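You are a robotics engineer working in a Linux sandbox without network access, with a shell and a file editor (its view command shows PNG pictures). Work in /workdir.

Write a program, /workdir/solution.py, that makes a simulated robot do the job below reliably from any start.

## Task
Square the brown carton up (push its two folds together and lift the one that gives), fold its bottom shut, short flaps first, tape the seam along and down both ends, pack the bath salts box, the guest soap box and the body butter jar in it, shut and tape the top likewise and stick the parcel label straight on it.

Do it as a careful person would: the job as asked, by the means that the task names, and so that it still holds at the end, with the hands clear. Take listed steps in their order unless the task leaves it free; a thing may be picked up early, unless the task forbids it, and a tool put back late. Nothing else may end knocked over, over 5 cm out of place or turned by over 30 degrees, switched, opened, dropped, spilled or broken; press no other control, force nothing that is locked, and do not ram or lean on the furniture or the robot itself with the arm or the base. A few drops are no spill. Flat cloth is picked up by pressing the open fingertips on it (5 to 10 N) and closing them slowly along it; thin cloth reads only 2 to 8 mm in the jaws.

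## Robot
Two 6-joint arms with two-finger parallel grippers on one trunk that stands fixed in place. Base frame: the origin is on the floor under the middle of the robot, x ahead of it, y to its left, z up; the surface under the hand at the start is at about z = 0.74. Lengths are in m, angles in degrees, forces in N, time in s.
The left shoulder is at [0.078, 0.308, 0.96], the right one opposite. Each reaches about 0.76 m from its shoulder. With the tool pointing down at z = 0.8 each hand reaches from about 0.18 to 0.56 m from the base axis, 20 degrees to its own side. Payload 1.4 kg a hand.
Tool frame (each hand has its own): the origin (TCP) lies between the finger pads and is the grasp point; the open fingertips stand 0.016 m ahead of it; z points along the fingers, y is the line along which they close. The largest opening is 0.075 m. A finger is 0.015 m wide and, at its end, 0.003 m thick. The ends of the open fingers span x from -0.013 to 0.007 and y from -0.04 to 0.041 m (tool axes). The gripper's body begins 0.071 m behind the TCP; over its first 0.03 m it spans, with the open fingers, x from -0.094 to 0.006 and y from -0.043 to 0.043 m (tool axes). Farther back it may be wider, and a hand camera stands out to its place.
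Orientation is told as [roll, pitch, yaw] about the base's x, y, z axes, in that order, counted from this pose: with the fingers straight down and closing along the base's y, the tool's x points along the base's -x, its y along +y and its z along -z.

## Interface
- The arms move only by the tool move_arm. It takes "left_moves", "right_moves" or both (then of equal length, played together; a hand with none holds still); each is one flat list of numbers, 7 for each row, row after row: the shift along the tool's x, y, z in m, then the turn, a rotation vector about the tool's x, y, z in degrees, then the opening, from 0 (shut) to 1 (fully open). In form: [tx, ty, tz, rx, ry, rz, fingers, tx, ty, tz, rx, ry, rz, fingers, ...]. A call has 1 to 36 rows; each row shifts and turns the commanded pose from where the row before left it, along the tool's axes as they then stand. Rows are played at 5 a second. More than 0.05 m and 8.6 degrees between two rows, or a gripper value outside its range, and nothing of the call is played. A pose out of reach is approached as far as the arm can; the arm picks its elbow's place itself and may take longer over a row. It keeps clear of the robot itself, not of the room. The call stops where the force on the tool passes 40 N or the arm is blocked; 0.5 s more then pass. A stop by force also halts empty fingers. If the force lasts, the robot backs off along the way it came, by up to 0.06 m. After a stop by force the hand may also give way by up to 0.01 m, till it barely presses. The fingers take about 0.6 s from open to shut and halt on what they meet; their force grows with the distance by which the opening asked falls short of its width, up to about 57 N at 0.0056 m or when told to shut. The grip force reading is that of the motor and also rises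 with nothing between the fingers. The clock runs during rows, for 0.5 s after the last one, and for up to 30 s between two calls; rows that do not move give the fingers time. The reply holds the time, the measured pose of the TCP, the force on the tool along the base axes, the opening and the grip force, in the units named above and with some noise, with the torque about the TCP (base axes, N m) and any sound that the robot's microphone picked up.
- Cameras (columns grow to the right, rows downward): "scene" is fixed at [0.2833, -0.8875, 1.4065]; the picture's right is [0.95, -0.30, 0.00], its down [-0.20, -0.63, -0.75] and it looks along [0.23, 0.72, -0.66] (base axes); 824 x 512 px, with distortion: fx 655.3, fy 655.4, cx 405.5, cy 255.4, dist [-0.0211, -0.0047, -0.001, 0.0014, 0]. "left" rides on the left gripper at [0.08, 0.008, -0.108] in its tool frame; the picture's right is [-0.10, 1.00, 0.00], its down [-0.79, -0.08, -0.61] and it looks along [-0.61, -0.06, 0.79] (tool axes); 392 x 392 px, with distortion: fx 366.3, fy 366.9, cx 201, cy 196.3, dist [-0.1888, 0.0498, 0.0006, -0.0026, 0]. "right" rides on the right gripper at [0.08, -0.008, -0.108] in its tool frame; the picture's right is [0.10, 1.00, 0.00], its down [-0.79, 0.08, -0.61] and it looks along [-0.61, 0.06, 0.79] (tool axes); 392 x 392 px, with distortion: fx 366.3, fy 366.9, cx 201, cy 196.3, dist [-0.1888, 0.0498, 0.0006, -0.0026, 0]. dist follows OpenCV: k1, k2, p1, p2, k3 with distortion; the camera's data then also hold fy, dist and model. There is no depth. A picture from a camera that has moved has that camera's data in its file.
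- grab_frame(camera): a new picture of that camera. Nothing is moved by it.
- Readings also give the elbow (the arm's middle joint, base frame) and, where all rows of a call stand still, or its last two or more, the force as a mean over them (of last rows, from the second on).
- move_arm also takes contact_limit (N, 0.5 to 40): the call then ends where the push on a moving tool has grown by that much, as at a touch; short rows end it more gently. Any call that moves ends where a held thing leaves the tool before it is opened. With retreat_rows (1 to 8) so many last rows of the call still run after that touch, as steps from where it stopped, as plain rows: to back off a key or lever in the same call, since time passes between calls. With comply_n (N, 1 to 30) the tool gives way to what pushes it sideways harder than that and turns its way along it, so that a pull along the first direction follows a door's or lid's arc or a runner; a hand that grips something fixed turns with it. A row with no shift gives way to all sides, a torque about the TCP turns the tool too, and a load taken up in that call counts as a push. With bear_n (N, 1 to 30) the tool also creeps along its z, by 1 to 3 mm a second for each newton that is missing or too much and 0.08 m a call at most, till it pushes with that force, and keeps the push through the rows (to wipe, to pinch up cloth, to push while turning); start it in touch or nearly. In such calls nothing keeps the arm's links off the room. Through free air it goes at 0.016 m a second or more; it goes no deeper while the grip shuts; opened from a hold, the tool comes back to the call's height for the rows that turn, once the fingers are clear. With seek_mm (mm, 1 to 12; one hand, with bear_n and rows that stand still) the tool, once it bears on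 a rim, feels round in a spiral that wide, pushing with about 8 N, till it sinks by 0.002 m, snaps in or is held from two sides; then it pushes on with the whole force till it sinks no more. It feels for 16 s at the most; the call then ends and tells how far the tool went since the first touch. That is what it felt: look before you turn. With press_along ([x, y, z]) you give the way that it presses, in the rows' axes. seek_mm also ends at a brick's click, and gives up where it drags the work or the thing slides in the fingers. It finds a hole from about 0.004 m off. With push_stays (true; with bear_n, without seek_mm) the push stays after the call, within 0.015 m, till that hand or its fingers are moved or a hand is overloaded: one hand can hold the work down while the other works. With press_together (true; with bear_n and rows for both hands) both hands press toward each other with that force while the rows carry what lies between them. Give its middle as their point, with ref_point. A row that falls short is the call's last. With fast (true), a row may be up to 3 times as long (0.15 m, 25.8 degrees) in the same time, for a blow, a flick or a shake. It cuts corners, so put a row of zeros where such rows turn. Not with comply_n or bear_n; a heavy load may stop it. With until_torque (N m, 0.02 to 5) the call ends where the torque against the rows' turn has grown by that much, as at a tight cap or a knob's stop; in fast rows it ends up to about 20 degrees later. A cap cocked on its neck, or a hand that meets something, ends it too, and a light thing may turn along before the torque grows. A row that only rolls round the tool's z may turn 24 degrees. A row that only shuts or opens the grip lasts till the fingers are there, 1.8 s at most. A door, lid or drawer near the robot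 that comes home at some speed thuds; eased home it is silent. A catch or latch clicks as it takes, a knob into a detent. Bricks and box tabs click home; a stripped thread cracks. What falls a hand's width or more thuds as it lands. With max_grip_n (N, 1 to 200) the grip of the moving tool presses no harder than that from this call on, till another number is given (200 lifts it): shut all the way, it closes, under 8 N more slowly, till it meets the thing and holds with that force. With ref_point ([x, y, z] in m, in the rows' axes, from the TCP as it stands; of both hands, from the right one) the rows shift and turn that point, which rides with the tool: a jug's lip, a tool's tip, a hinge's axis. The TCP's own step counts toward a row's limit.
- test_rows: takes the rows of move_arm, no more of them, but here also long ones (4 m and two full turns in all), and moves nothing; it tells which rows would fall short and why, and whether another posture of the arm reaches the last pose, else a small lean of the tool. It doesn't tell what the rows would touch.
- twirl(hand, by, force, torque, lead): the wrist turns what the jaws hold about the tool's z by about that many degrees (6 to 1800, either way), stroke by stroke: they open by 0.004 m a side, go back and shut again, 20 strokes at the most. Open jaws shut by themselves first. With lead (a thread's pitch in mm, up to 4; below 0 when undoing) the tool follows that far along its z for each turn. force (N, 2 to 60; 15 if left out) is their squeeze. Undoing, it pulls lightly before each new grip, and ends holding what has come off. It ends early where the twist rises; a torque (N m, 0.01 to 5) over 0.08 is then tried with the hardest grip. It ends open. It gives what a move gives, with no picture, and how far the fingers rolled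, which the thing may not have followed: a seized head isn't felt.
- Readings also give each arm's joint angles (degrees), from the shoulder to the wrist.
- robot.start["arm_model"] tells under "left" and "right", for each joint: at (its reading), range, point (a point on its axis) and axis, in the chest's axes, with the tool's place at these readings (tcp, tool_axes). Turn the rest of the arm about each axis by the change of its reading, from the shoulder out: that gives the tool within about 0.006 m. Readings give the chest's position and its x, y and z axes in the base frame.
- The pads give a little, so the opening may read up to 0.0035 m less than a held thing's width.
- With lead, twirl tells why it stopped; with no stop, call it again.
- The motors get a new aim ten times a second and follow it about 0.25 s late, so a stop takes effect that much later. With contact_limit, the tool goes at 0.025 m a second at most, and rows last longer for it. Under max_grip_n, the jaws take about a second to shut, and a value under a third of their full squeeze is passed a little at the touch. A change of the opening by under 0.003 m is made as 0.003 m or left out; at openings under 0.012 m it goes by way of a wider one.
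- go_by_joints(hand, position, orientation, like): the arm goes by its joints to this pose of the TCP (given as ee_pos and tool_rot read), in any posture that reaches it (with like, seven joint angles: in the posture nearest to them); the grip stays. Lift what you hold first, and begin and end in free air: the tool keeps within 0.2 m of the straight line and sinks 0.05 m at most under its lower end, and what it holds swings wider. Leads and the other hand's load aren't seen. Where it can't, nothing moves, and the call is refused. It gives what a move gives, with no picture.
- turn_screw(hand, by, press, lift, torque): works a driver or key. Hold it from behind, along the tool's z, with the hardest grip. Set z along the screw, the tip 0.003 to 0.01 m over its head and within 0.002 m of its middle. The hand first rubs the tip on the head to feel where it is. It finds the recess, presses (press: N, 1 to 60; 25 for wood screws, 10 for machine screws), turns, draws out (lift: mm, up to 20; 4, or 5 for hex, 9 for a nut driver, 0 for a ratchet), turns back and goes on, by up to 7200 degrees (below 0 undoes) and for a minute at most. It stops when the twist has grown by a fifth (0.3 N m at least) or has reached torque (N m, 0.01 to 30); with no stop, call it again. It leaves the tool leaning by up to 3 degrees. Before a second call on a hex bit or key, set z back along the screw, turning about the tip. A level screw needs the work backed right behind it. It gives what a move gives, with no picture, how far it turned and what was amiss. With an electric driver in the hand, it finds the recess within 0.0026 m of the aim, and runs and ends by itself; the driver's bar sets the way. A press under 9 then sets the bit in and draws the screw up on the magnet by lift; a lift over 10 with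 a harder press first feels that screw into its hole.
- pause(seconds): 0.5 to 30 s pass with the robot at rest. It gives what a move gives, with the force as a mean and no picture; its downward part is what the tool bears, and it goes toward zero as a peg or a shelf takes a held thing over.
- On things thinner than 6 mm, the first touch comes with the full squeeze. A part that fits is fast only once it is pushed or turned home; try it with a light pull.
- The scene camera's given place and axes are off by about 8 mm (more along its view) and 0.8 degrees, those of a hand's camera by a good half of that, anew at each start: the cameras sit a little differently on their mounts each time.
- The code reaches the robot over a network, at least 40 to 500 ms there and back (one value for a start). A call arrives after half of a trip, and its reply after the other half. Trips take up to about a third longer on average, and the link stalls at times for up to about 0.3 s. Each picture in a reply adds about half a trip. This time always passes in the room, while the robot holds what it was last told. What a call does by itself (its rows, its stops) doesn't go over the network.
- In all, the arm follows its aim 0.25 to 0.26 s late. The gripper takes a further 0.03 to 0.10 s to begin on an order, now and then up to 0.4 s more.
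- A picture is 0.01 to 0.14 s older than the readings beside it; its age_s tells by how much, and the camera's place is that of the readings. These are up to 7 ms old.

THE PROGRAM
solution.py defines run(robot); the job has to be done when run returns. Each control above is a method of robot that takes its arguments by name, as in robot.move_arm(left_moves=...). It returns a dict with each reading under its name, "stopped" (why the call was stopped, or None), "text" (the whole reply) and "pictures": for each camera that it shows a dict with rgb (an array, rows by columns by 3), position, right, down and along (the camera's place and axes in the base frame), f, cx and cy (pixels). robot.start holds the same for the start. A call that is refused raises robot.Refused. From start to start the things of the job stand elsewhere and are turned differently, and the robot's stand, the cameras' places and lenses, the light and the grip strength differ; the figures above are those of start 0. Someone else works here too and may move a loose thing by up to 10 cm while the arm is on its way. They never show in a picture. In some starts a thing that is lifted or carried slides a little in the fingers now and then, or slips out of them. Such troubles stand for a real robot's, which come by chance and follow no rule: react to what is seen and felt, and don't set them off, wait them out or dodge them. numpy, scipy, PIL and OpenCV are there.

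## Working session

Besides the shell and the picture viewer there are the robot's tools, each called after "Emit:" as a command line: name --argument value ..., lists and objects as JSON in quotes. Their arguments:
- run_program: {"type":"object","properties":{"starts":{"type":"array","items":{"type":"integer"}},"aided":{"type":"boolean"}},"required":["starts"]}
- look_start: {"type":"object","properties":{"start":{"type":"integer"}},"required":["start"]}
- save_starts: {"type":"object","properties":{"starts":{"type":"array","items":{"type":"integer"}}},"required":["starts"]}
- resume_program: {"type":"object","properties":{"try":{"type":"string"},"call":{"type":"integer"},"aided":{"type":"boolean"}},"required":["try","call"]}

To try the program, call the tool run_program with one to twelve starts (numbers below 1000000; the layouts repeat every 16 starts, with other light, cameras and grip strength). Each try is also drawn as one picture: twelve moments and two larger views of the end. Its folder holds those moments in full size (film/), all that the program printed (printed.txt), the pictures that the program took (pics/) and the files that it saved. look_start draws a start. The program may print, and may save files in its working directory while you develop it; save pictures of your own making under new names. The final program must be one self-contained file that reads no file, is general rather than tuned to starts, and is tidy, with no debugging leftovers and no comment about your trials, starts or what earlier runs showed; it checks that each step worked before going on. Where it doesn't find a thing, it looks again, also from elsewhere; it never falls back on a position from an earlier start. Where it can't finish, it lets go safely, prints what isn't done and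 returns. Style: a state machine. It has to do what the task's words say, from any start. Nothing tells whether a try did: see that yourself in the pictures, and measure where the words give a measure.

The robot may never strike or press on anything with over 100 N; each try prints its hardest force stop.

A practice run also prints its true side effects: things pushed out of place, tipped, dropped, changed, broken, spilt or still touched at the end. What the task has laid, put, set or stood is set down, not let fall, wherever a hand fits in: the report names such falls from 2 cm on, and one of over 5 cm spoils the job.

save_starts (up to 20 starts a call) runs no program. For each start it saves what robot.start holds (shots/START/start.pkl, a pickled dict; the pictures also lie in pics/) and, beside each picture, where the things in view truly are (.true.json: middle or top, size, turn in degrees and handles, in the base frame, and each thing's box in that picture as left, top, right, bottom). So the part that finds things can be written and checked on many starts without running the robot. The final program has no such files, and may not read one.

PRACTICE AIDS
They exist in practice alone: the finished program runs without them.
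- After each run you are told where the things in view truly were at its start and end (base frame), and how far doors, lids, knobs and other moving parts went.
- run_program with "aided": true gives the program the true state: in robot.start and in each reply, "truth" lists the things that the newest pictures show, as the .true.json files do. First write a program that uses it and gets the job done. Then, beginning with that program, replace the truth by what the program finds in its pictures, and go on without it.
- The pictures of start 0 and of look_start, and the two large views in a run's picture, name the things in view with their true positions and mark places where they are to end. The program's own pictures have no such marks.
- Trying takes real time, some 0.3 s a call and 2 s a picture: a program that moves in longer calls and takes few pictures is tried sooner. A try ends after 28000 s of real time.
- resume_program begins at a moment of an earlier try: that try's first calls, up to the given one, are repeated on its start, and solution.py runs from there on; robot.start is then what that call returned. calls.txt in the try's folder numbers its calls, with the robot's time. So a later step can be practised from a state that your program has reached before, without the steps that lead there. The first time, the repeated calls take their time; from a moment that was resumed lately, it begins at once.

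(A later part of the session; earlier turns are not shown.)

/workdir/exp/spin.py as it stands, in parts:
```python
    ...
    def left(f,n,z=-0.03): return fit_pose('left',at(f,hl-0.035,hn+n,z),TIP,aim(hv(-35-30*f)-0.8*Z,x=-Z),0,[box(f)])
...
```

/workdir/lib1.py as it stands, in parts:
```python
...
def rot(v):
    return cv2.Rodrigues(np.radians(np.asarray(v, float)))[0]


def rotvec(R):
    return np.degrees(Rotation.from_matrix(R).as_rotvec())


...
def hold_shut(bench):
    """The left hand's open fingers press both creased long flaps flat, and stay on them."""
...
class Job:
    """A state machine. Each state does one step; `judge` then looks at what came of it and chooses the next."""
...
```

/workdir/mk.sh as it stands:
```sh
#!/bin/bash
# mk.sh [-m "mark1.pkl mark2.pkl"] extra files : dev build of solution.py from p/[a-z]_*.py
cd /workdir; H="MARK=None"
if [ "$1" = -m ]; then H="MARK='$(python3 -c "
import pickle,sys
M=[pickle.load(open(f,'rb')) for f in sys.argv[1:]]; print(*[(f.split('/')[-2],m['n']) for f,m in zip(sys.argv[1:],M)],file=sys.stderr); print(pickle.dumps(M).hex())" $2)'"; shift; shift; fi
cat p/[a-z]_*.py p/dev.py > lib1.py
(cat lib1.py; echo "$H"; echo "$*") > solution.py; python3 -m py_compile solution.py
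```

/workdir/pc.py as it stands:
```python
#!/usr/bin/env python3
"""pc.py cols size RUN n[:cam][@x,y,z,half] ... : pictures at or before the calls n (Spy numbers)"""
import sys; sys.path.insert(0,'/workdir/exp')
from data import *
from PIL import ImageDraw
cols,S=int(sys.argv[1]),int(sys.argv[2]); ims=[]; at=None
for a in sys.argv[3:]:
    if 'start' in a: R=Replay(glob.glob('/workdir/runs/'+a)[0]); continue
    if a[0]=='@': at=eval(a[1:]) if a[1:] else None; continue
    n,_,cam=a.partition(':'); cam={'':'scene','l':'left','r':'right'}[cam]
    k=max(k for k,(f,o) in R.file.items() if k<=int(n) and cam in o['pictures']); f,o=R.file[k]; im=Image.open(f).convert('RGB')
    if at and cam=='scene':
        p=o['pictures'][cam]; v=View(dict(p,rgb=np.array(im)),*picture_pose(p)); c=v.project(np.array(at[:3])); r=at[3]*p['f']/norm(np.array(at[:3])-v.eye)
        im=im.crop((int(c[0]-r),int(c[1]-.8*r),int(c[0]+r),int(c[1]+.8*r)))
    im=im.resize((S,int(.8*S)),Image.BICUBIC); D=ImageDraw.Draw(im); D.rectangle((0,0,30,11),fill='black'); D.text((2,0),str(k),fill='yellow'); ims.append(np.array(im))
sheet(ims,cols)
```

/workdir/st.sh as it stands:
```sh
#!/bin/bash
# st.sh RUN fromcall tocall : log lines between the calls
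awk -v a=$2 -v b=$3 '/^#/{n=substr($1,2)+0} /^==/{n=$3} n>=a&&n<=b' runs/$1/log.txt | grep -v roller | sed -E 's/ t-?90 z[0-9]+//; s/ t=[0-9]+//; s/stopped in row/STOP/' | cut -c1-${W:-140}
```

```bash
cd /workdir && W=150 ./st.sh 111_start10 196 250 | grep "^#\|^==" | sed -E 's/ t-?[0-9]+ z[0-9]+//; s/legs//' | awk '{k=$NF; if(k!=last||/^==/) print; last=k}' | cut -c1-110 | head -50
```

```text
#196 R(536,-178,935)e(3,0,5)f(-1,-1,0)w11 (452,-106,-91,88)(-1,89,42,96) STOP 1 (right hand): the held thing l
#197 R(535,-178,933)e(1,0,3)f(-3,-3,1)w4 (454,-106,-91,88)(-1,89,47,96) 
#199 R(538,-179,931)e(0,-1,5)f(-7,-4,5)w4 (457,-106,-91,88)(-1,89,48,95) 
#200 L(451,34,1045)e(6,-2,-1)f(0,0,-3)w0 (458,-106,-91,88)(-1,89,48,86) 
#205 L(499,-18,968)e(-3,-1,3)f(0,2,3)w3 (460,-105,-91,88)(-1,89,51,86) 
#206 L(498,-16,964)e(2,-3,19)f(-5,3,6)w3 (460,-104,-91,87)(-1,89,51,86) 
#207 R(474,-174,1009)e(8,2,3)f(0,0,-3)w45 (456,-105,-93,88)(-1,89,51,86) 
#208 L(491,-17,957)e(0,-4,20)f(0,0,6)w3 (455,-105,-93,88)(-1,89,59,87) 
#209 L(486,-18,947)e(-1,-4,19)f(-1,0,6)w3 (455,-105,-93,88)(-1,89,68,88) 
#210 L(483,-18,937)e(-2,-3,19)f(1,1,6)w3 (454,-104,-93,88)(-1,89,76,88) 
#211 L(484,-17,932)e(-1,-2,22)f(-1,3,14)w3 (457,-103,-93,88)(-1,90,82,89) 
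#213 L(507,-19,975)e(3,-2,7)f(-1,-1,-3)w3 (468,-107,-92,88)(-1,89,49,85) 
#214 L(499,31,981)e(2,-1,4)f(5,-2,-2)w30 (468,-106,-92,88)(-1,89,43,84) 
== judge 214
#215 R(431,-192,1137)e(5,0,1)f(-1,0,-2)w75 (468,-106,-92,88)(-1,89,43,84) 
== near_flap 221
#222 R(364,-384,1009)e(0,-3,0)f(0,1,3)w75 (468,-106,-92,88)(-1,89,43,84) 
#230 L(381,-6,987)e(-2,1,2)f(-3,2,1)w3 (465,-108,-93,88)(-2,89,43,84) 
#231 L(383,-7,986)e(1,-2,11)f(-1,2,8)w3 (466,-108,-93,88)(-2,89,43,84) 
#232 L(396,-8,986)e(3,-2,11)f(-4,3,4)w3 (470,-108,-93,88)(5,88,41,84) 
#233 L(407,-8,984)e(3,-2,11)f(-4,4,7)w3 (470,-109,-93,88)(14,88,39,85) 
#234 L(418,-9,980)e(3,-2,11)f(-4,1,8)w3 (470,-110,-94,89)(23,87,37,85) 
#235 L(425,-9,973)e(1,-1,11)f(-1,0,9)w3 (467,-108,-94,90)(35,86,36,86) 
#236 L(433,-9,964)e(1,-1,10)f(-5,0,8)w3 (465,-107,-93,89)(47,87,36,87) 
#237 L(439,-10,954)e(1,-1,8)f(0,-1,9)w3 (463,-108,-93,90)(59,88,36,88) 
#238 L(442,-10,943)e(1,-1,7)f(-2,-1,7)w3 (461,-107,-93,90)(71,88,36,89) 
#239 L(444,-10,931)e(2,-1,5)f(-3,0,7)w3 (460,-106,-92,89)(82,89,36,89) 
#241 L(425,-8,969)e(-1,1,2)f(4,-3,0)w3 (459,-105,-94,89)(44,86,36,87) 
== judge 242
#243 R(351,-240,1091)e(-1,0,-6)f(2,-4,1)w75 (459,-105,-94,89)(44,86,36,87) 
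== tape 248
#249 R(323,-562,1032)e(0,0,0)f(1,5,-1)w75 (459,-105,-94,89)(44,86,36,87) 
```

```bash
cd /workdir && ls runs/111_start10 | grep -E "tape|judge" | head -12 | tr '\n' ' '; cat > /tmp/t.py <<'E'
def t_fork(self):
    bench=self.bench; hands=self.hands; hands.robot.auto=True
    old=hands.move
    def move(left=None,right=None,step=.04,**k):
        if isinstance(left,list) and len(left)==4:
            last=hands.left.goal
            for w in left:
                for s in (.25,.5,.75,1): old((last[0]+s*(w[0]-last[0]),last[1]@rot(s*rotvec(last[1].T@w[1])),w[2]),step=step)
                last=w
        else: old(left,right,step=step,**k)
    hands.move=move
    hold_shut(bench)
Job.t_fork=t_fork
FIRST='t_fork'
E
./mk.sh -m "runs/111_start10/mark_0248-tape.pkl" "$(cat /tmp/t.py)"
```

```text
mark_0101-judge.pkl mark_0127-judge.pkl mark_0147-judge.pkl mark_0168-judge.pkl mark_0214-judge.pkl mark_0242-judge.pkl mark_0248-tape.pkl mark_0268-tape.pkl mark_0318-judge.pkl mark_0342-judge.pkl mark_0348-tape.pkl mark_0399-judge.pkl ('111_start10', 248)
```

Emit:
resume_program --try "111_start10" --call 248 --aided true

```text
start 10: the program ran to its end; ended at 536 s after 48 calls; force stops 0; side effects: pc carton back bottom is still touched; pc carton front bottom is still touched; picture: runs/112_start10/film.png
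truly, at the start (base frame, m): brown carton middle [0.408, -0.124, 0.742], turned -81.0 degrees; bath salts box middle [0.49, 0.15, 0.763], turned -90.0 degrees; brown carton inside top [0.364, -0.131, 0.829], turned -81.0 degrees; guest soap box middle [0.395, 0.192, 0.759], turned -90.0 degrees; body butter jar middle [0.395, 0.095, 0.764], turned -90.0 degrees; parcel label middle [0.63, 0.137, 0.815], turned -90.0 degrees; brown carton left bottom flap middle [0.314, -0.104, 0.749], turned to 0.1 degrees (shut 90.0, open 0.0); brown carton front bottom flap middle [0.316, -0.139, 0.742], turned to -0.0 degrees (shut 90.0, open 0.0); brown carton left wall middle [0.403, -0.089, 0.749], turned to 2.0 degrees (shut 90.0, open 0.0); brown carton back bottom flap middle [0.343, -0.307, 0.752], turned to 0.1 degrees (shut 90.0, open 0.0); brown carton left top flap middle [0.491, -0.075, 0.749], turned to 0.1 degrees (shut 90.0, open 0.0); brown carton front top flap middle [0.501, -0.109, 0.742], turned to -0.0 degrees (shut 90.0, open 0.0); brown carton back wall middle [0.436, -0.292, 0.752], turned to 178.0 degrees (shut 90.0, open 0.0); brown carton right bottom flap middle [0.353, -0.341, 0.745], turned to -0.1 degrees (shut 90.0, open 0.0); toiletries tray middle [0.44, 0.15, 0.745], turned -90.0 degrees; brown carton right wall middle [0.442, -0.327, 0.745], turned to 2.0 degrees (shut 90.0, open 0.0)
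truly, at the end (base frame, m): brown carton middle [0.371, -0.102, 0.876], turned -95.0 degrees; bath salts box middle [0.49, 0.15, 0.763], turned -90.0 degrees; brown carton inside top [0.457, -0.109, 0.921], turned -95.0 degrees; guest soap box middle [0.395, 0.192, 0.759], turned -90.0 degrees; body butter jar middle [0.425, 0.09, 0.764], turned -93.0 degrees; parcel label middle [0.63, 0.137, 0.815], turned -90.0 degrees; brown carton left bottom flap middle [0.464, -0.03, 0.923], turned to 90.0 degrees (shut 90.0, open 0.0); brown carton left wall middle [0.467, 0.013, 0.876], turned to 89.9 degrees (shut 90.0, open 0.0); brown carton front bottom flap middle [0.414, -0.105, 0.927], turned to 90.3 degrees (shut 90.0, open 0.0); brown carton back bottom flap middle [0.501, -0.112, 0.927], turned to 90.3 degrees (shut 90.0, open 0.0); brown carton back wall middle [0.544, -0.116, 0.876], turned to 90.1 degrees (shut 90.0, open 0.0); brown carton right bottom flap middle [0.451, -0.187, 0.923], turned to 90.0 degrees (shut 90.0, open 0.0); brown carton front top flap middle [0.372, -0.102, 0.783], turned to 1.5 degrees (shut 90.0, open 0.0); brown carton right wall middle [0.448, -0.23, 0.876], turned to 89.9 degrees (shut 90.0, open 0.0); brown carton right top flap middle [0.447, -0.23, 0.787], turned to -0.1 degrees (shut 90.0, open 0.0); toiletries tray middle [0.44, 0.15, 0.745], turned -90.0 degrees
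truly, parts that move: brown carton left bottom flap turns from 90 (shut) to 0 (open) degrees: 0.1 at the start, 0.1 to 101.9 on the way, 90 at the end; brown carton front bottom flap turns from 90 (shut) to 0 (open) degrees: -0 at the start, -4.2 to 90.3 on the way, 90.3 at the end; brown carton left wall turns from 90 (shut) to 0 (open) degrees: 2 at the start, 2 to 135 on the way, 89.9 at the end; brown carton back bottom flap turns from 90 (shut) to 0 (open) degrees: 0.1 at the start, -4.3 to 90.3 on the way, 90.3 at the end; brown carton left top flap turns from 90 (shut) to 0 (open) degrees: 0.1 at the start, 0.1 to 0.1 on the way, 0.1 at the end; brown carton front top flap turns from 90 (shut) to 0 (open) degrees: -0 at the start, -2.2 to 7.7 on the way, 1.5 at the end; brown carton back wall turns from 90 (shut) to 0 (open) degrees: 178 at the start, 45 to 178 on the way, 90.1 at the end; brown carton right bottom flap turns from 90 (shut) to 0 (open) degrees: -0.1 at the start, -0.1 to 105.3 on the way, 90 at the end
```

```bash
cd /workdir && W=150 ./st.sh 112_start10 0 999 | sed -E 's/ t-?[0-9]+ z[0-9]+//; s/legs//' | cut -c1-100 | tail -21; python3 -W ignore pc.py 4 330 111_start10 @0.46,-0.1,0.93,0.2 291 293 @ 290:l 294:l
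```

```text
#255 L(470,-24,1016)e(0,0,3)f(0,1,0)w75 (459,-105,-94,89)(44,86,36,87) 
#258 L(470,-24,1010)e(0,0,-1)f(-8,4,-4)w75 (459,-105,-94,89)(44,86,36,87) 
CONFIRM (461,-102,-94,89)(44,21,36,87) 148 87 0.78 miss(2,3,0,-1)(0,-66,0,0)
#263 L(466,-22,999)e(-4,2,-5)f(9,-3,5)w75 (460,-105,-95,90)(43,87,42,87) 
#265 L(468,-24,989)e(-2,0,-6)f(11,-4,5)w75 (460,-105,-95,90)(43,87,44,87) 
#267 L(469,-24,982)e(-1,0,-3)f(10,-4,4)w75 (460,-105,-95,90)(46,87,47,87) 
#269 L(469,-24,976)e(-1,0,-1)f(-10,4,-3)w75 (460,-105,-95,90)(49,87,49,87) 
#271 L(467,-24,970)e(-1,-1,-1)f(9,-3,6)w75 (460,-105,-95,90)(53,88,55,88) 
#273 L(465,-24,965)e(-1,-2,0)f(9,-2,6)w75 (460,-105,-95,90)(56,88,59,88) 
#275 L(464,-24,960)e(-1,-3,0)f(8,-3,7)w75 (460,-105,-95,90)(60,88,64,88) 
#277 L(464,-24,956)e(0,-4,3)f(7,-3,7)w75 (460,-105,-95,90)(63,88,66,88) 
#279 L(463,-24,949)e(0,-6,5)f(6,-2,9)w75 (460,-105,-95,90)(70,89,73,89) 
#281 L(463,-25,944)e(2,-9,9)f(4,-2,11)w75 (460,-105,-95,90)(75,89,77,89) 
#283 L(463,-24,938)e(3,-11,13)f(1,-1,10)w75 (460,-105,-95,90)(81,89,82,89) 
#285 L(462,-24,931)e(4,-14,16)f(4,0,16)w74 (460,-105,-95,90)(90,90,89,90) 
#287 L(462,-24,930)e(4,-16,18)f(3,1,17)w75 (460,-105,-95,90)(90,90,89,90) 
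#289 L(461,-24,929)e(5,-18,21)f(1,1,17)w75 (460,-105,-95,90)(90,90,89,90) 
#291 L(461,-24,929)e(5,-20,23)f(-3,3,18)w75 (460,-105,-95,90)(90,90,90,90) 
#293 L(460,-23,927)e(6,-21,24)f(1,0,21)w75 (460,-105,-95,90)(90,90,90,90) 
fork -0.0003876823360901005
HELD (461,-103,-94,90)(90,90,90,90) 16 0.27 miss(1,2,1,0)(0,0,0,0) was miss(0,2,1,-1)(-45,-
```

View /workdir/v/a.png

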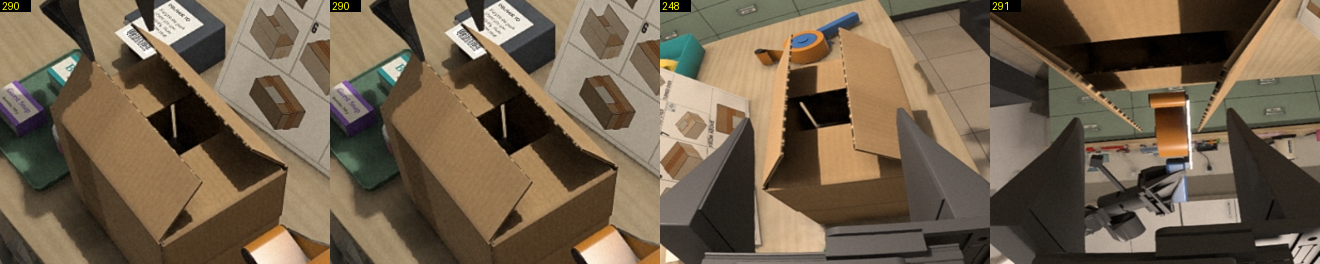

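```bash
cd /workdir && cat p/e_things.py p/f_eyes.py
```

```text
# ---------------------------------------------------------------- what the things look like

TRAY_FLOOR, LABEL_HEIGHT = TABLE + 0.004, TABLE + 0.075
SIZES = {'salts': (0.12, 0.052, 0.038), 'soap': (0.078, 0.05, 0.03), 'jar': (0.05, 0.05, 0.04)}
LABEL = (0.114, 0.076)
LONG, SHORT, DEEP, FLAP, CARD = 0.24, 0.17, 0.101, 0.086, 0.004
FLAT_SKEW, TAPE = 2.2, 0.048
SEAM = np.array([(-0.125, 0, -0.035), (-0.125, 0, 0.003), (0.125, 0, 0.003), (0.125, 0, -0.035)])
END_TAPE = np.array([(0.125, 0, -depth) for depth in np.linspace(0.01, 0.035, 6)])
ROLLER, ROLLER_RADIUS, GUN_HEIGHT = np.array([0.2303, -0.034, 0]), 0.0125, 0.029


def chain(points):
    return list(zip(points, points[1:]))


def outline(length, width, z):
    return chain([(length * i / 2, width * j / 2, z) for i, j in ((1, 1), (-1, 1), (-1, -1), (1, -1), (1, 1))])


def circle(radius, z, count=16):
    return np.array([radius * heading(360 * i / count) + z * UP for i in range(count + 1)])


def dots(xs, ys, z):
    return np.array([(x, y, z) for x in xs for y in ys])


def printed_box(size, colour):
    length, width, height = size
    top, xs, stripes = TRAY_FLOOR + height, length * np.linspace(-0.42, 0.42, 7), width * np.array([-0.43, 0.43])
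    posts = [(a, (*a[:2], TRAY_FLOOR)) for a, _ in outline(length, width, top)]
    return Shape(outline(length, 0.7 * width, top) + posts, [Box([0, 0, top - height / 2], 0, np.divide(size, 2))],
                 [('print', dots(xs, width * np.array([-0.27, 0.27]), top)), (colour, dots(xs, stripes, top))],
                 [(colour, dots(np.outer((-1, 1), length / 2 + np.array([0.008, 0.016, 0.024])).ravel(), stripes, top))])


def jar_shape():
    radius, top = SIZES['jar'][0] / 2, TRAY_FLOOR + SIZES['jar'][2]
    return Shape(chain(circle(radius, top)), [Box([0, 0, top - 0.02], yaw, [0.018, 0.018, 0.02]) for yaw in (0, 45)],
                 [('white', circle(0.02, top, 10)), ('pink', circle(radius, top - 0.024, 10))])


def label_shape():
    """The label on its feeder; it overhangs toward -x."""
    return Shape(outline(*LABEL, LABEL_HEIGHT), [Box([0.026, 0, TABLE + 0.036], 0, [0.059, 0.06, 0.036])],
                 [('white', dots(np.linspace(-0.05, 0.05, 6), (-0.033, 0, 0.033), LABEL_HEIGHT)),
                  ('dark', dots(np.linspace(-0.02, 0.07, 5), (-0.048, 0.048), LABEL_HEIGHT))])


def tray_shape():
    places = np.linspace(-0.09, 0.09, 7)
    return Shape(outline(0.2, 0.21, TABLE + 0.011), [Box([0, 0, TABLE], 0, [0.1, 0.105, 0.004])],
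                 [('green', dots(places, places, TRAY_FLOOR))])


def fingers_shape():
    """The open fingers' outline as the hand's camera sees it, in tool axes."""
    line = FINGER + [0, 0.0375, 0]
    return Shape(chain(line) + chain(line * [1, -1, 1]))


def gun_shape():
    """The tape gun on its side, from the middle of its handle."""
    hub, roller = np.array([0.1244, 0.027, TABLE + 0.0557]), np.array([0.2303, -0.034, TABLE + 0.055])
    edges = outline(0.129, 0.017, TABLE + 0.047) + outline(0.129, 0.017, TABLE + 0.011)
    edges += chain(hub + circle(0.0542, 0, 24)) + chain(hub + circle(0.0378, 0, 24)) + chain(roller + circle(0.0125, 0, 12))
    solids = [Box([0, 0, TABLE + 0.029], 0, [0.0645, 0.0085, 0.018]), Box(roller - 0.027 * UP, 0, [0.012, 0.012, 0.027]),
              *(Box(hub - 0.027 * UP, yaw, [0.05, 0.021, 0.027]) for yaw in (0, 45, 90, 135))]
    return Shape(edges, solids, [('blue', dots(np.linspace(-0.055, 0.055, 20), [0], TABLE + 0.047)),
                                 ('blue', hub + circle(0.028, 0, 10)), ('dark', roller + circle(0.005, 0, 4))])


def leaflet_shape(lean=27):
    """The leaflet's board, from the middle of its foot; it leans toward +x."""
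    board = Shape(outline(0.297, 0.42, 0), [Box([0, 0, -0.06], 0, [0.148, 0.21, 0.06])],
                  [('paper', dots((-0.14, 0.14), np.linspace(-0.2, 0.2, 11), 0)),
                   ('paper', dots(np.linspace(-0.1, 0.1, 5), (-0.203, 0.203), 0))])
    R = rot([0, lean - 90, 0])
    return board.moved(TABLE * UP + 0.1485 * R[:, 0], R)


class Carton:
    """The carton's pose and folds. Its own axes: u along the long walls, v across them, w through the tube.

    Walls and their upper flaps are numbered 0 (at -v), 1 (at +u), 2 (at +v) and 3 (at -u); `lower` is the angle of the
    other four flaps. A lying carton rests on wall 0 and is placed by that wall's middle.
    """

    def __init__(self, x, y, yaw, skew=90.0, flaps=(0, 0, 0, 0), lower=0, lying=False):
        self.yaw, self.skew, self.flaps, self.lower, self.lying = yaw, skew, np.array(flaps, float), lower, lying
        self.shut = min(flaps) > 89
        self.u, self.v = heading(yaw), UP if lying else heading(yaw + 90)
        self.axes = np.column_stack([self.u, self.v, cross(self.u, self.v)])
        self.place = np.array([x, y, TABLE])
        self.slant = cosd(skew) * self.u + sind(skew) * self.v
        self.middle = self.place + (CARD * UP + SHORT / 2 * self.slant if lying
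                                    else (DEEP / 2 + (CARD / 2 if lower else FLAP)) * UP)
        self.rim = self.middle + DEEP / 2 * self.axes[:, 2]

    def ways(self):
        """The angles of upper and lower flaps that it may have, whichever end is up."""
        return {(tuple(self.flaps), self.lower), ((self.lower,) * 4, 90 * self.shut)} if self.shut != bool(self.lower) \
            else [(self.flaps, self.lower)]

    def surrounds(self, place):
        return Box(self.place, self.yaw, [LONG / 2, SHORT / 2, 1]).distance(np.array([*place[:2], TABLE])) < 0

    def wall(self, i):
        """A wall's middle, its axes (along, outward, through the tube), its length and its depth."""
        along, side = (self.u, self.slant, -self.u, -self.slant)[i], (-self.slant, self.u, self.slant, -self.u)[i]
        out = cross(along, self.axes[:, 2])
        return (self.middle + side * (SHORT, LONG)[i % 2] / 2 + out * CARD / 2, np.column_stack([along, out, self.axes[:, 2]]),
                (LONG, SHORT)[i % 2], DEEP - 2 * CARD * (i % 2))

    def on_flap(self, i, angle, radius, along=0.0):
        """A point on the outer face of upper flap i, were it folded by this angle."""
        middle, axes, _, depth = self.wall(i)
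        return middle + axes @ ([along, 0, depth / 2] + rot([angle, 0, 0]) @ [0, CARD / 2, radius])

    def panels(self):
        boxes = []
        for i in range(4):
            middle, axes, length, depth = self.wall(i)
            boxes.append(Box(middle, axes, [length / 2, CARD / 2, depth / 2]))
            for end, angle in ((1, self.flaps[i]), (-1, self.lower)):
                bent = axes * [1, 1, end] @ rot([angle, 0, 0])
                boxes.append(Box(middle + end * depth / 2 * axes[:, 2] + FLAP / 2 * bent[:, 2], bent,
                                 [length / 2 - 0.003, CARD / 2, FLAP / 2]))
        return boxes

    def bulk(self):
        """One box round it all."""
        corners = (self.shape().edges.reshape(-1, 3) - self.middle) @ self.axes
        low, high = corners.min(0), corners.max(0)
        return Box(self.middle + self.axes @ (low + high) / 2, self.axes, (high - low) / 2)

    def shape(self, flap=None):
        """The whole carton, or only the free edge of one upper flap. Only tape keeps the flaps shut, so then that shows."""
        boxes = self.panels()
        edges = [box.centre + (PANEL_EDGES[:6 if i % 3 else 8] * box.half) @ box.axes.T for i, box in enumerate(boxes)]
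        if flap is not None:
            return Shape(edges[3 * flap + 1][2:4], boxes)
        if self.shut:
            edges[1::3] = [chain(self.rim + (SEAM + [0, side, 0]) @ self.axes.T) for side in (-TAPE / 2, TAPE / 2)] * 2
        return Shape(np.concatenate(edges), boxes)


PANEL_EDGES = np.array([[(a[0], face, a[1]), (b[0], face, b[1])] for a, b in chain([(1, -1), (1, 1), (-1, 1), (-1, -1), (1, -1)])
                        for face in (-1, 1)])
SHAPES = {'salts': printed_box(SIZES['salts'], 'teal'), 'soap': printed_box(SIZES['soap'], 'purple'), 'jar': jar_shape(),
          'label': label_shape(), 'tray': tray_shape(), 'gun': gun_shape(), 'leaflet': leaflet_shape(),
          'flat': Carton(0, 0, 0, skew=FLAT_SKEW, lying=True).shape()}


# ---------------------------------------------------------------- looking

USUAL_POSTURES = np.array([(20.0, 20, 85, 70, 90, 0), (45.0, 45, 70, 45, 90, 0), (-10.0, 30, 90, 55, 90, 0)])


def picture_pose(picture):
    left, _, right = np.linalg.svd(np.column_stack([picture[key] for key in ('right', 'down', 'along')]))
    return np.array(picture['position'], float), left @ right


class Eyes:
    def __init__(self, hands):
        self.hands, self.random = hands, np.random.default_rng(0)
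        self.scene = self.given = picture_pose(hands.robot.start['pictures']['scene'])
        self.mounts, self.errors = {}, np.zeros(2 * ARM_ERRORS + 6)
        for arm in (hands.left, hands.right):
            (eye, axes), (p, R) = picture_pose(hands.robot.start['pictures'][arm.name]), arm.reading
            self.mounts[arm] = (R.T @ (eye - p), R.T @ axes)

    def camera(self, arm, p, R):
        return p + R @ self.mounts[arm][0], R @ self.mounts[arm][1]

    def view(self, arm=None):
        """A new picture from this arm's camera, or from the scene camera."""
        name = arm.name if arm else 'scene'
        picture = self.hands.robot.grab_frame(camera=name)['pictures'][name]
        view = View(picture, *(self.camera(arm, arm.p, arm.R) if arm else self.scene))
        view.arm, view.joints = arm, arm and arm.joints
        for each in (self.hands.left, self.hands.right):
            parts = arm_parts(each.side, each.p, each.R, each.width / 0.075)
            for points, radius in parts[:3] if each is arm else parts:
                view.cover(points, radius + (0 if each is arm else 0.008))
        return view

    def viewpoints(self, arm, target, boxes, distances=(0.33, 0.5), lowest=45, facing=UP):
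        """Rows of joint angles at which the arm is clear and its camera has the target, which faces it, above the fingertips."""
        count = 6000
        turns = self.random.uniform((0, 0, 0), (360, 90 - lowest, 360), (count, 3))
        axes = Rotation.from_euler('ZYZ', turns, degrees=True).as_matrix() @ DOWN
        axes = axes[axes[:, :, 2] @ facing < -0.5]
        eyes = target - axes @ unit([0, -0.1, 1]) * self.random.uniform(*distances, (len(axes), 1))
        R = axes @ self.mounts[arm][1].T
        joints = inverse(arm.side, eyes - R @ self.mounts[arm][0], R)
        joints = joints[slack(joints).min(1) > 9][:400]
        return joints[clearance(arm.side, joints, arm.shape(1.0), boxes, self.hands.other(arm).balls()).min(1) > 0.035]

    def go_to(self, arm, joints, boxes):
        places, axes, _ = forward(arm.side, joints)
        arm.trim = np.zeros(6)
        self.hands.go(arm, self.hands.route(arm, (places[0], axes[0], 1.0), boxes))
        arm.idle = True

    def look(self, target, boxes, arms, spread=(0.1, 0.12, 0.05), **options):
        """Pictures from the scene camera and from these hands, which go where they hide little of the target."""
        points, eyes = target + grid(1, 1, depth=True) * spread, [self.scene[0]]
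        for arm in arms:
            rows = self.viewpoints(arm, target, boxes, **options)
            if not len(rows):
                continue
            cost = np.linalg.norm((rows - arm.joints) * JOINT_WEIGHTS, axis=1) + 4 * np.maximum(rows[:, 0] - 25, 0)
            cost += 400 * sum(shadow(arm.side, rows, eye, points) for eye in eyes)
            other = self.hands.other(arm)
            if len(eyes) > 1 or len(arms) == 1:
                cost += [400 * shadow(other.side, other.joints, self.camera(arm, p, R)[0], points)[0]
                         for p, R in zip(*forward(arm.side, rows)[:2])]
            for row in rows[cost.argsort()[:4]]:
                with contextlib.suppress(NoWay):
                    self.go_to(arm, row, boxes)
                    break
            eyes.append(self.camera(arm, arm.p, arm.R)[0])
        return self.glance(*arms)

    def glance(self, *arms):
        self.hands.wait(0.5)
        return [self.view(arm) for arm in (None, *arms)]

    def views_round(self, arm, targets, boxes, **options):
        """One picture of each target, from postures that differ as much as they can."""
        chosen, views = [], []
        for target in targets:
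            rows = self.viewpoints(arm, target, boxes, **options)
            if len(rows):
                gaps = [np.linalg.norm((rows - other) * JOINT_WEIGHTS, axis=1) for other in chosen or [arm.joints]]
                chosen.append(rows[np.min(gaps, 0).argmax() if chosen else gaps[0].argmin()])
        while chosen:
            joints = chosen.pop(np.linalg.norm((chosen - arm.joints) * JOINT_WEIGHTS, axis=1).argmin())
            with contextlib.suppress(NoWay):
                self.go_to(arm, joints, boxes)
                self.hands.wait(0.5)
                views.append(self.view(arm))
        return views

    def fit_mount(self, arm, views):
        """Place the camera on its hand by the fingers, which alone stay sharp in the mean of its pictures."""
        mean = View(dict(views[0].picture, rgb=np.mean([view.picture['rgb'] for view in views], 0)), *self.mounts[arm])
        shifts = grid(0.016, 0.002, depth=True)
        eye = mean.eye - shifts[mean.score(fingers_shape(), shifts, 0.002).argmax()]
        eye, share = refine(lambda x: (fingers_shape(), [(x, mean.axes)]), eye, near(eye, 0.005), [mean], (2, 1.2, 0.8, 0.8))
        if share > 0.7:
            self.mounts[arm] = (eye, mean.axes)

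    def calibrate(self, views, places, rough=False):
        """Fit the arms' errors, the scene camera and the things' places together, so that all pictures agree."""
        arms, names, given = (self.hands.left, self.hands.right), list(places), self.given

        def split(x):
            errors, scene, things = np.split(x, [2 * ARM_ERRORS, 2 * ARM_ERRORS + 6])
            return (dict(zip(arms, errors.reshape(2, -1))), (given[0] + 0.008 * scene[:3], given[1] @ rot(0.7 * scene[3:])),
                    dict(zip(names, things.reshape(-1, 3))))

        def model(x):
            errors, scene, things = split(x)
            return together(things), [self.camera(view.arm, *calibrated(view.arm.side, view.joints, errors[view.arm]))
                                      if view.arm else scene for view in views]

        def prior(x):
            """All errors are small, and those at the fingertips are some millimetres."""
            tips = [calibrated(arm.side, joints, errors)[0] - forward(arm.side, joints)[0][0]
                    for arm, errors in split(x)[0].items() for joints in USUAL_POSTURES]
            return np.concatenate([x[:len(self.errors)], np.ravel(tips) / 0.008, stay(x[len(self.errors):])])

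        x = np.concatenate([self.errors, *places.values()])
        stay = near(x[len(self.errors):], np.tile([0.03, 0.03, 8], len(names)))
        for view, pose in zip(views, model(x)[1]):
            view.eye, view.axes = pose
        if rough:
            matches = [(view, view.match(together({name: line_up(name, places[name], view) for name in names}), 6))
                       for view in views]
            for _ in range(2):
                x = adjust(model, x, prior, matches, [30, 15, 8, 4, 3, 3])
        x, share = refine(model, x, prior, views, (6, 4, 3) if rough else (5, 3, 2, 2))
        errors, self.scene, things = split(x)
        self.errors = x[:len(self.errors)]
        for arm in arms:
            arm.correct(errors[arm])
        places.update(things)
        return share


def together(places):
    return sum((SHAPES[name].placed(*place) for name, place in places.items()), Shape())


def line_up(name, place, view):
    """Where a thing shows in a picture whose camera is not calibrated yet; out of the way if it hardly shows."""
    shape = SHAPES[name].placed(*place)
    if view.lookup(view.free, view.project(shape.edges[:, 0])).mean() < 0.3:
        return place + [0, 5, 0]
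    return search(lambda x: SHAPES[name].placed(*x), [view], place, 0.066, place[2] + np.arange(-9, 10, 3)[:, None], 0.006)[0][1]


def showing(views, place, least=0.5):
    """The views that show the table round this place, the clearest first."""
    points = np.array([*place[:2], TABLE + 0.02]) + grid(0.1, 0.05)
    shares = {view: view.lookup(view.free, view.project(points)).mean() for view in views}
    return sorted((view for view in views if shares[view] > least), key=lambda view: -shares[view])


def find(name, views, centre, reach, step=0.006, screens=(), height=0.0):
    yaws = {'jar': [0], 'label': range(-50, 51, 10), 'leaflet': range(-30, 31, 5), 'gun': range(-90, 91, 8),
            'flat': range(-135, -44, 3)}.get(name, range(0, 180, 5))
    shape = SHAPES[name].moved(height * UP, np.eye(3))
    return locate(lambda x: shape.placed(*x), views, centre, reach, [[yaw] for yaw in yaws], (0.02, 0.02, 10), step, screens)


def find_carton(views, likely, reach, turns, skews=None):
    """The carton that fits the pictures best among those that stand or lie like the likely one, and how well it does."""
    def carton(x):
        return Carton(*x[:4], x[4:], likely.lower, likely.lying)

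    def support(x, seen, flap=None):
        shape = carton(x).shape(flap)
        return sum(view.support(shape) for view in seen)

    def best_of(tries):
        fits = [refine_place(lambda x: carton(x).shape(), x, [0.02, 0.02, 5, 5, 5, 5, 5, 5], views) for x in tries]
        return max(fits, key=lambda fit: support(fit[0], fit[2]))

    others = [(likely.yaw + turn, skew, *likely.flaps) for turn in turns for skew in skews or [likely.skew]]
    first, _, aligned = best_of(x for _, x in search(lambda x: carton(x).shape(), views, likely.place, reach, others, 0.008)[:5])
    x = first
    for flap in () if likely.lying else (0, 2, 1, 3):
        tries = [np.where(np.arange(8) == 4 + flap, angle, x) for angle in range(-12, 93, 4)]
        x = max(tries, key=lambda x: support(x, aligned, flap) - 0.2 * abs(x[4 + flap] - likely.flaps[flap]))
    x, share, aligned = best_of([x for x in (x, first) if min(x[[4, 6]]) < 62] + [np.array([*first[:3], 90, 90, 90, 90, 90])])
    return carton(x), support(x, aligned), share


def tape_share(views, carton, points):
    """The share of these points of the seam (in the carton's axes) that are more orange than the card beside them."""
    shape = carton.shape()
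    views = refine_place(lambda x: shape, [], [], views)[2]

    def redness(view, aside):
        return view.redness(carton.rim + (points + [0, aside, 0]) @ carton.axes.T, shape)

    gains = np.array([redness(view, 0.012 * side) - redness(view, 0.038 * side) for view in views for side in (-1, 1)])
    return (gains > np.where(points[:, 2] < 0, 0.075, 0.25)).any(0).mean()
```

```bash
cd /workdir && cat p/d_vision.py; sed -n 1,80p p/a_geometry.py
```

```text
# ---------------------------------------------------------------- fitting shapes to pictures

COLOURS = {  # hue and its spread, range of saturation, range of value
    'white': (0, 180, 0, 0.17, 0.62, 1),
    'print': (0, 180, 0, 0.17, 0.3, 1),
    'paper': (0, 180, 0, 0.24, 0.45, 1),
    'dark': (0, 180, 0, 1, 0, 0.42),
    'teal': (180, 17, 0.28, 1, 0.2, 1),
    'purple': (274, 24, 0.2, 1, 0.2, 1),
    'pink': (340, 35, 0.14, 1, 0.12, 1),
    'green': (121, 41, 0.09, 0.45, 0.15, 0.85),
    'blue': (218, 20, 0.25, 1, 0.2, 1),
}


class Shape:
    """Edges (pairs of ends), boxes that hide what lies behind them, and (colour, points) where a colour is and is not."""

    def __init__(self, edges=(), solids=(), spots=(), gaps=()):
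        self.edges, self.solids, self.spots, self.gaps = np.reshape(edges, (-1, 2, 3)), list(solids), list(spots), list(gaps)

    def __add__(self, other):
        return Shape(np.concatenate([self.edges, other.edges]), self.solids + other.solids, self.spots + other.spots,
                     self.gaps + other.gaps)

    def moved(self, p, R):
        return Shape(self.edges @ R.T + p, [Box(p + R @ b.centre, R @ b.axes, b.half) for b in self.solids],
                     *([(colour, points @ R.T + p) for colour, points in marks] for marks in (self.spots, self.gaps)))

    def placed(self, x, y, yaw):
        return self.moved(np.array([x, y, 0]), rot(yaw * UP))

    def samples(self, spacing):
        """For points along the edges: which edge, and how far along it."""
        lengths = np.linalg.norm(self.edges[:, 1] - self.edges[:, 0], axis=1)
        counts = np.ceil(lengths / spacing).astype(int)
        which = np.repeat(np.arange(len(counts)), counts)
        return which, (np.arange(len(which)) - np.repeat(np.cumsum(counts) - counts, counts) + 0.5) / counts[which]

    def points(self, which, shares):
        return self.edges[which, 0] + shares[:, None] * (self.edges[which, 1] - self.edges[which, 0])

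    def hides(self, eye, points):
        hidden = np.zeros(len(points), bool)
        for box in self.solids:
            start, rays = (eye - box.centre) @ box.axes, (points - eye) @ box.axes + 1e-9
            crossings = (np.array([-1, 1])[:, None, None] * np.maximum(box.half - 0.0008, 2e-4) - start) / rays
            enters, leaves = crossings.min(0).max(1), crossings.max(0).min(1)
            hidden |= (enters < leaves) & (enters < 0.998) & (leaves > 0)
        return hidden


class View:
    def __init__(self, picture, eye, axes):
        self.picture, self.eye, self.axes, self.arm = picture, eye, axes, None
        self.rgb = cv2.GaussianBlur(np.asarray(picture['rgb'], np.float32), (0, 0), 0.7)
        self.tone = np.sqrt(self.rgb + 10)
        self.free = np.zeros(self.rgb.shape[:2], np.uint8)
        self.free[3:-3, 3:-3] = 1
        self.maps = {}

    def project(self, points, pose=None):
        eye, axes = pose or (self.eye, self.axes)
        local, lens = (points - eye) @ axes, self.picture
        x, y = (local[..., i] / np.maximum(local[..., 2], 1e-3) for i in (0, 1))
        k1, k2, p1, p2 = lens['dist'][:4]
        r2 = np.minimum(x * x + y * y, 1.2)
        k = 1 + k1 * r2 + k2 * r2 * r2
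        return np.stack([lens['cx'] + lens['f'] * (x * k + 2 * p1 * x * y + p2 * (r2 + 2 * x * x)),
                         lens['cy'] + lens['fy'] * (y * k + 2 * p2 * x * y + p1 * (r2 + 2 * y * y))], -1)

    def cover(self, points, radius):
        """Leave out the part of the picture that this convex piece of the robot takes up."""
        points = np.concatenate([points + share * (points[:, None] - points) for share in (0, 0.25, 0.5)]).reshape(-1, 3)
        local = (points - self.eye) @ self.axes
        ahead = (local[:, 2] > 0.025) & (np.abs(local[:, :2]).max(1) < 1.3 * local[:, 2])
        if ahead.any():
            ring = np.array([heading(a) for a in range(0, 360, 45)]) @ self.axes.T
            pixels = self.project((points[ahead, None] + radius * ring).reshape(-1, 3))
            cv2.fillConvexPoly(self.free, cv2.convexHull(pixels.astype(np.int32)), 0)

    def lookup(self, image, pixels):
        columns, rows = (np.clip(pixels[..., i] + 0.5, 0, image.shape[1 - i] - 1).astype(int) for i in (0, 1))
        return image[rows, columns]

    def evidence(self, kind, blur):
        """A colour's map, or for 'edge' one whose complex values hold twice the gradient's angle."""
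        if (kind, blur) not in self.maps:
            if kind == 'edge':
                gx, gy = (cv2.Sobel(self.tone, cv2.CV_32F, *order) / 8 for order in ((1, 0), (0, 1)))
                image = np.dstack([(gx * gx - gy * gy).sum(2), 2 * (gx * gy).sum(2)])
                image /= np.linalg.norm(image, axis=2, keepdims=True) + 0.1
                image *= self.free[..., None]
                image = cv2.GaussianBlur(image, (0, 0), blur) - cv2.GaussianBlur(image, (0, 0), 4 * blur)
                image = (image[..., 0] + 1j * image[..., 1]) * math.hypot(1, blur / 1.2)
            else:
                hue, spread, palest, fullest, darkest, lightest = COLOURS[kind]
                h, s, v = cv2.split(cv2.cvtColor(np.minimum(self.rgb / 255, 1), cv2.COLOR_RGB2HSV))
                image = (np.abs(wrap(h - hue)) <= spread) & (palest <= s) & (s <= fullest) & (darkest <= v) & (v <= lightest)
                image = cv2.GaussianBlur(image.astype(np.float32), (0, 0), blur) - 0.35
            self.maps[kind, blur] = image * self.free
        return self.maps[kind, blur]

    def redness(self, points, shape):
        """The log of red over blue at each point; not a number where it does not show."""
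        pixels = self.project(points)
        red, _, blue = self.lookup(cv2.GaussianBlur(self.rgb, (0, 0), 1), pixels).T + 4
        return np.where((self.lookup(self.free, pixels) > 0) & ~shape.hides(self.eye, points), np.log(red / blue), np.nan)

    def seen_edges(self, shape, spacing):
        which, shares = shape.samples(spacing)
        keep = ~shape.hides(self.eye, shape.points(which, shares))
        which, shares = which[keep], shares[keep]
        points = shape.points(which, shares)
        along = self.project(shape.points(which, shares + 0.01)) - self.project(points)
        return which, shares, points, along / (np.linalg.norm(along, axis=1, keepdims=True) + 1e-9)

    def score(self, shape, shifts, step):
        """How well the shape fits the picture when moved by each of the shifts."""
        _, _, points, along = self.seen_edges(shape, max(2 * step, 0.008))
        blur = max(1, round(0.5 * step * self.picture['f'] / norm(shape.edges.mean((0, 1)) - self.eye)))
        found = self.lookup(self.evidence('edge', blur), self.project(points + shifts[:, None]))
        total = -(found @ (along[:, 0] - 1j * along[:, 1]) ** 2).real * max(2 * step, 0.008) / 0.01
        for colour, spots in shape.spots:
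            spots = spots[~shape.hides(self.eye, spots)]
            found = self.lookup(self.evidence(colour, blur), self.project(spots + shifts[:, None]))
            total += found.sum(1) * (0.6 if colour in ('white', 'print', 'dark') else 2)
        for colour, spots in shape.gaps:
            spots = spots[~shape.hides(self.eye, spots + 0.3 * (spots - self.eye))]
            total -= 4 * self.lookup(self.evidence(colour, blur), self.project(spots + shifts[:, None])).clip(min=0).sum(1)
        return total

    def colours(self, shape):
        """For each of the shape's spots that shows: whether it has its colour."""
        found = [self.lookup(self.evidence(colour, 1), self.project(spots[~shape.hides(self.eye, spots)]))
                 for colour, spots in shape.spots]
        return [value > 0 for values in found for value in values if value]

    def profiles(self, pixels, along, offsets):
        """The tone across an edge at each of its pixels, as a mean over a short stretch of it."""
        lines = pixels[:, None] + offsets[:, None] * (along[:, ::-1] * [1, -1])[:, None]
        return np.mean([cv2.remap(self.tone, (lines + k * along[:, None]).astype(np.float32), None, cv2.INTER_LINEAR)
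                        for k in (-4, -2, 0, 2, 4)], 0)

    def support(self, shape):
        """What speaks for the shape's edges, less what speaks against them."""
        _, _, pixels, along = self.free_edges(shape, 0.008)
        if not len(pixels):
            return 0.0
        profile = self.profiles(pixels, along, np.arange(-2, 3.0))
        return (np.minimum(np.linalg.norm(profile[:, 2:] - profile[:, :-2], axis=-1).max(1), 2) / 2 - 0.4).sum()

    def free_edges(self, shape, spacing):
        which, shares, points, along = self.seen_edges(shape, spacing)
        pixels = self.project(points)
        keep = self.lookup(self.free, pixels) > 0
        return which[keep], shares[keep], pixels[keep], along[keep]

    def match(self, shape, reach):
        """The picture's edge next to each visible point of the shape's edges, sought `reach` pixels across it, or more when near."""
        which, shares, pixels, along = self.free_edges(shape, 0.005)
        zoom = np.clip(0.33 / norm(shape.edges.mean((0, 1)) - self.eye), 1, 2.5)
        reach = round(4 * zoom * reach) / 4
        across, offsets = along[:, ::-1] * [1, -1], np.arange(-reach - 1.25, reach + 1.3, 0.25)
        if not len(pixels):
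            return which, shares, pixels, across, np.zeros(0, bool)
        profile = self.profiles(pixels, along, offsets)
        slope, offsets = np.linalg.norm(profile[:, 8:] - profile[:, :-8], axis=-1), offsets[5:-5]
        peaks = slope[:, 1:-1] * (slope[:, 1:-1] >= np.maximum(slope[:, 2:], slope[:, :-2]))
        best = (np.sqrt(peaks) * np.exp(-0.5 * (offsets / reach) ** 2)).argmax(1)
        return which, shares, pixels + offsets[best, None] * across, across / zoom, peaks[np.arange(len(best)), best] > 0.45


def grid(reach, step, depth=0):
    steps = np.arange(-round(reach / step), round(reach / step) + 1) * step
    return np.array([(x, y, z) for x in steps for y in steps for z in (steps if depth else [0])])


def near(likely, errors):
    return lambda x: (x - likely) / errors


def adjust(model, x, prior, matches, tolerances):
    """Change x so that the edges of model(x) = (shape, views' poses) fall on their matches and prior(x) stays small."""
    def misses(x):
        shape, poses = model(x)
        return np.concatenate([((view.project(shape.points(which, shares), pose) - pixels) * across)[strong].sum(1)
                               for (view, (which, shares, pixels, across, strong)), pose in zip(matches, poses)]
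                              + [prior(x)])

    trust = np.concatenate([np.full(m[4].sum(), 30 / max(m[4].sum(), 60)) for _, m in matches])
    miss, change = misses(x), np.zeros(len(x))
    slopes = np.column_stack([(misses(x + step) - miss) / 1e-5 for step in 1e-5 * np.eye(len(x))])
    for tolerance in tolerances:
        weights = np.ones(len(miss))
        weights[:len(trust)] = trust / (1 + ((miss + slopes @ change)[:len(trust)] / tolerance) ** 2)
        change = -np.linalg.solve(slopes.T * weights @ slopes, slopes.T * weights @ miss)
    return x + change


def refine(model, x, prior, views, reaches=(5, 3, 2, 2)):
    """Match and adjust in turn. Gives x and the share of the edges that fit."""
    for reach in (*reaches, 0):
        shape, poses = model(x)
        for view, pose in zip(views, poses):
            view.eye, view.axes = pose
        matches = [(view, view.match(shape, reach or 1.5)) for view in views]
        if reach:
            x = adjust(model, x, prior, matches, [reach, reach / 2, reach / 3, reach / 3])
    strong = np.concatenate([match[4] for _, match in matches])
    return x, strong.sum() / max(len(strong), 0.3 * len(shape.samples(0.005)[0]))


def refine_place(make, x, errors, views):
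    """Refine the place of the shape make(x), with each camera a little free. Also gives the views as they then stand."""
    def model(z):
        return make(z[:len(x)]), [(view.eye + shift, view.axes) for view, shift in zip(views, z[len(x):].reshape(-1, 3))]

    z, aligned = np.concatenate([x, np.zeros(3 * len(views))]), [copy.copy(view) for view in views]
    errors = np.concatenate([errors, np.repeat([0.004 if view.arm else 0.002 for view in views], 3)])
    z, share = refine(model, z, near(z, errors), aligned)
    return z[:len(x)], share, aligned


def search(make, views, centre, reach, others, step):
    """Places (x, y and one of `others`) of the shape make(place) round the centre, with their scores, best first."""
    shifts, found = grid(reach, step), []
    for other in others:
        shape = make(np.array([*centre[:2], *other], float))
        scores = sum(view.score(shape, shifts, step) for view in views)
        for _ in range(3):
            best = scores.argmax()
            found.append((scores[best], np.array([*(centre[:2] + shifts[best, :2]), *other], float)))
            scores[np.linalg.norm(shifts - shifts[best], axis=1) < 3.5 * step] = -np.inf
    return sorted(found, key=lambda pair: -pair[0])


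def locate(make, views, centre, reach, others, errors, step=0.008, screens=()):
    """The best place of a shape, and the share of its edges and of its colours that the pictures show there."""
    def shape(x):
        return make(x) + Shape(solids=screens)

    fits = [refine_place(shape, x, errors, views) for _, x in search(shape, views, centre, reach, others, step)[:4]]
    place, share, views = max(fits, key=lambda fit: sum(view.score(shape(fit[0]), np.zeros((1, 3)), 0.003)[0] for view in fit[2]))
    colours = [right for view in views for right in view.colours(shape(place))]
    return place, share, np.mean(colours) if colours else float(not make(place).spots)


import collections
import contextlib
import copy
import itertools
import math

import cv2
import numpy as np
from scipy.optimize import least_squares
from scipy.spatial.transform import Rotation

# ---------------------------------------------------------------- geometry

UP = np.array([0.0, 0.0, 1.0])
DOWN = np.diag([-1.0, 1.0, -1.0])
TABLE = 0.74


def sind(a):
    return math.sin(math.radians(a))


def cosd(a):
    return math.cos(math.radians(a))


def norm(v):
    return float(np.linalg.norm(v))


def unit(v):
    return np.asarray(v, float) / norm(v)


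def cross(a, b):
    return np.array([a[1] * b[2] - a[2] * b[1], a[2] * b[0] - a[0] * b[2], a[0] * b[1] - a[1] * b[0]], float)


def heading(a):
    return np.array([cosd(a), sind(a), 0.0])


def bearing(v):
    return math.degrees(math.atan2(v[1], v[0]))


def wrap(a, period=360):
    return (a + period / 2) % period - period / 2


def rot(v):
    return cv2.Rodrigues(np.radians(np.asarray(v, float)))[0]


def rotvec(R):
    return np.degrees(Rotation.from_matrix(R).as_rotvec())


def aim(z, y=None, x=None):
    """Tool axes from the fingers' direction and either the closing line or the camera's side."""
    z = unit(z)
    y = cross(z, x) if y is None else np.asarray(y, float)
    y = unit(y - z * (z @ y))
    return np.column_stack([cross(y, z), y, z])


class Box:
    def __init__(self, centre, axes, half):
        self.centre, self.half = np.asarray(centre, float), np.asarray(half, float)
        self.axes = rot(axes * UP) if np.isscalar(axes) else axes

    def distance(self, points):
        d = np.abs((points - self.centre) @ self.axes) - self.half
        return np.sqrt((np.maximum(d, 0) ** 2).sum(-1)) + np.minimum(d.max(-1), 0)
```

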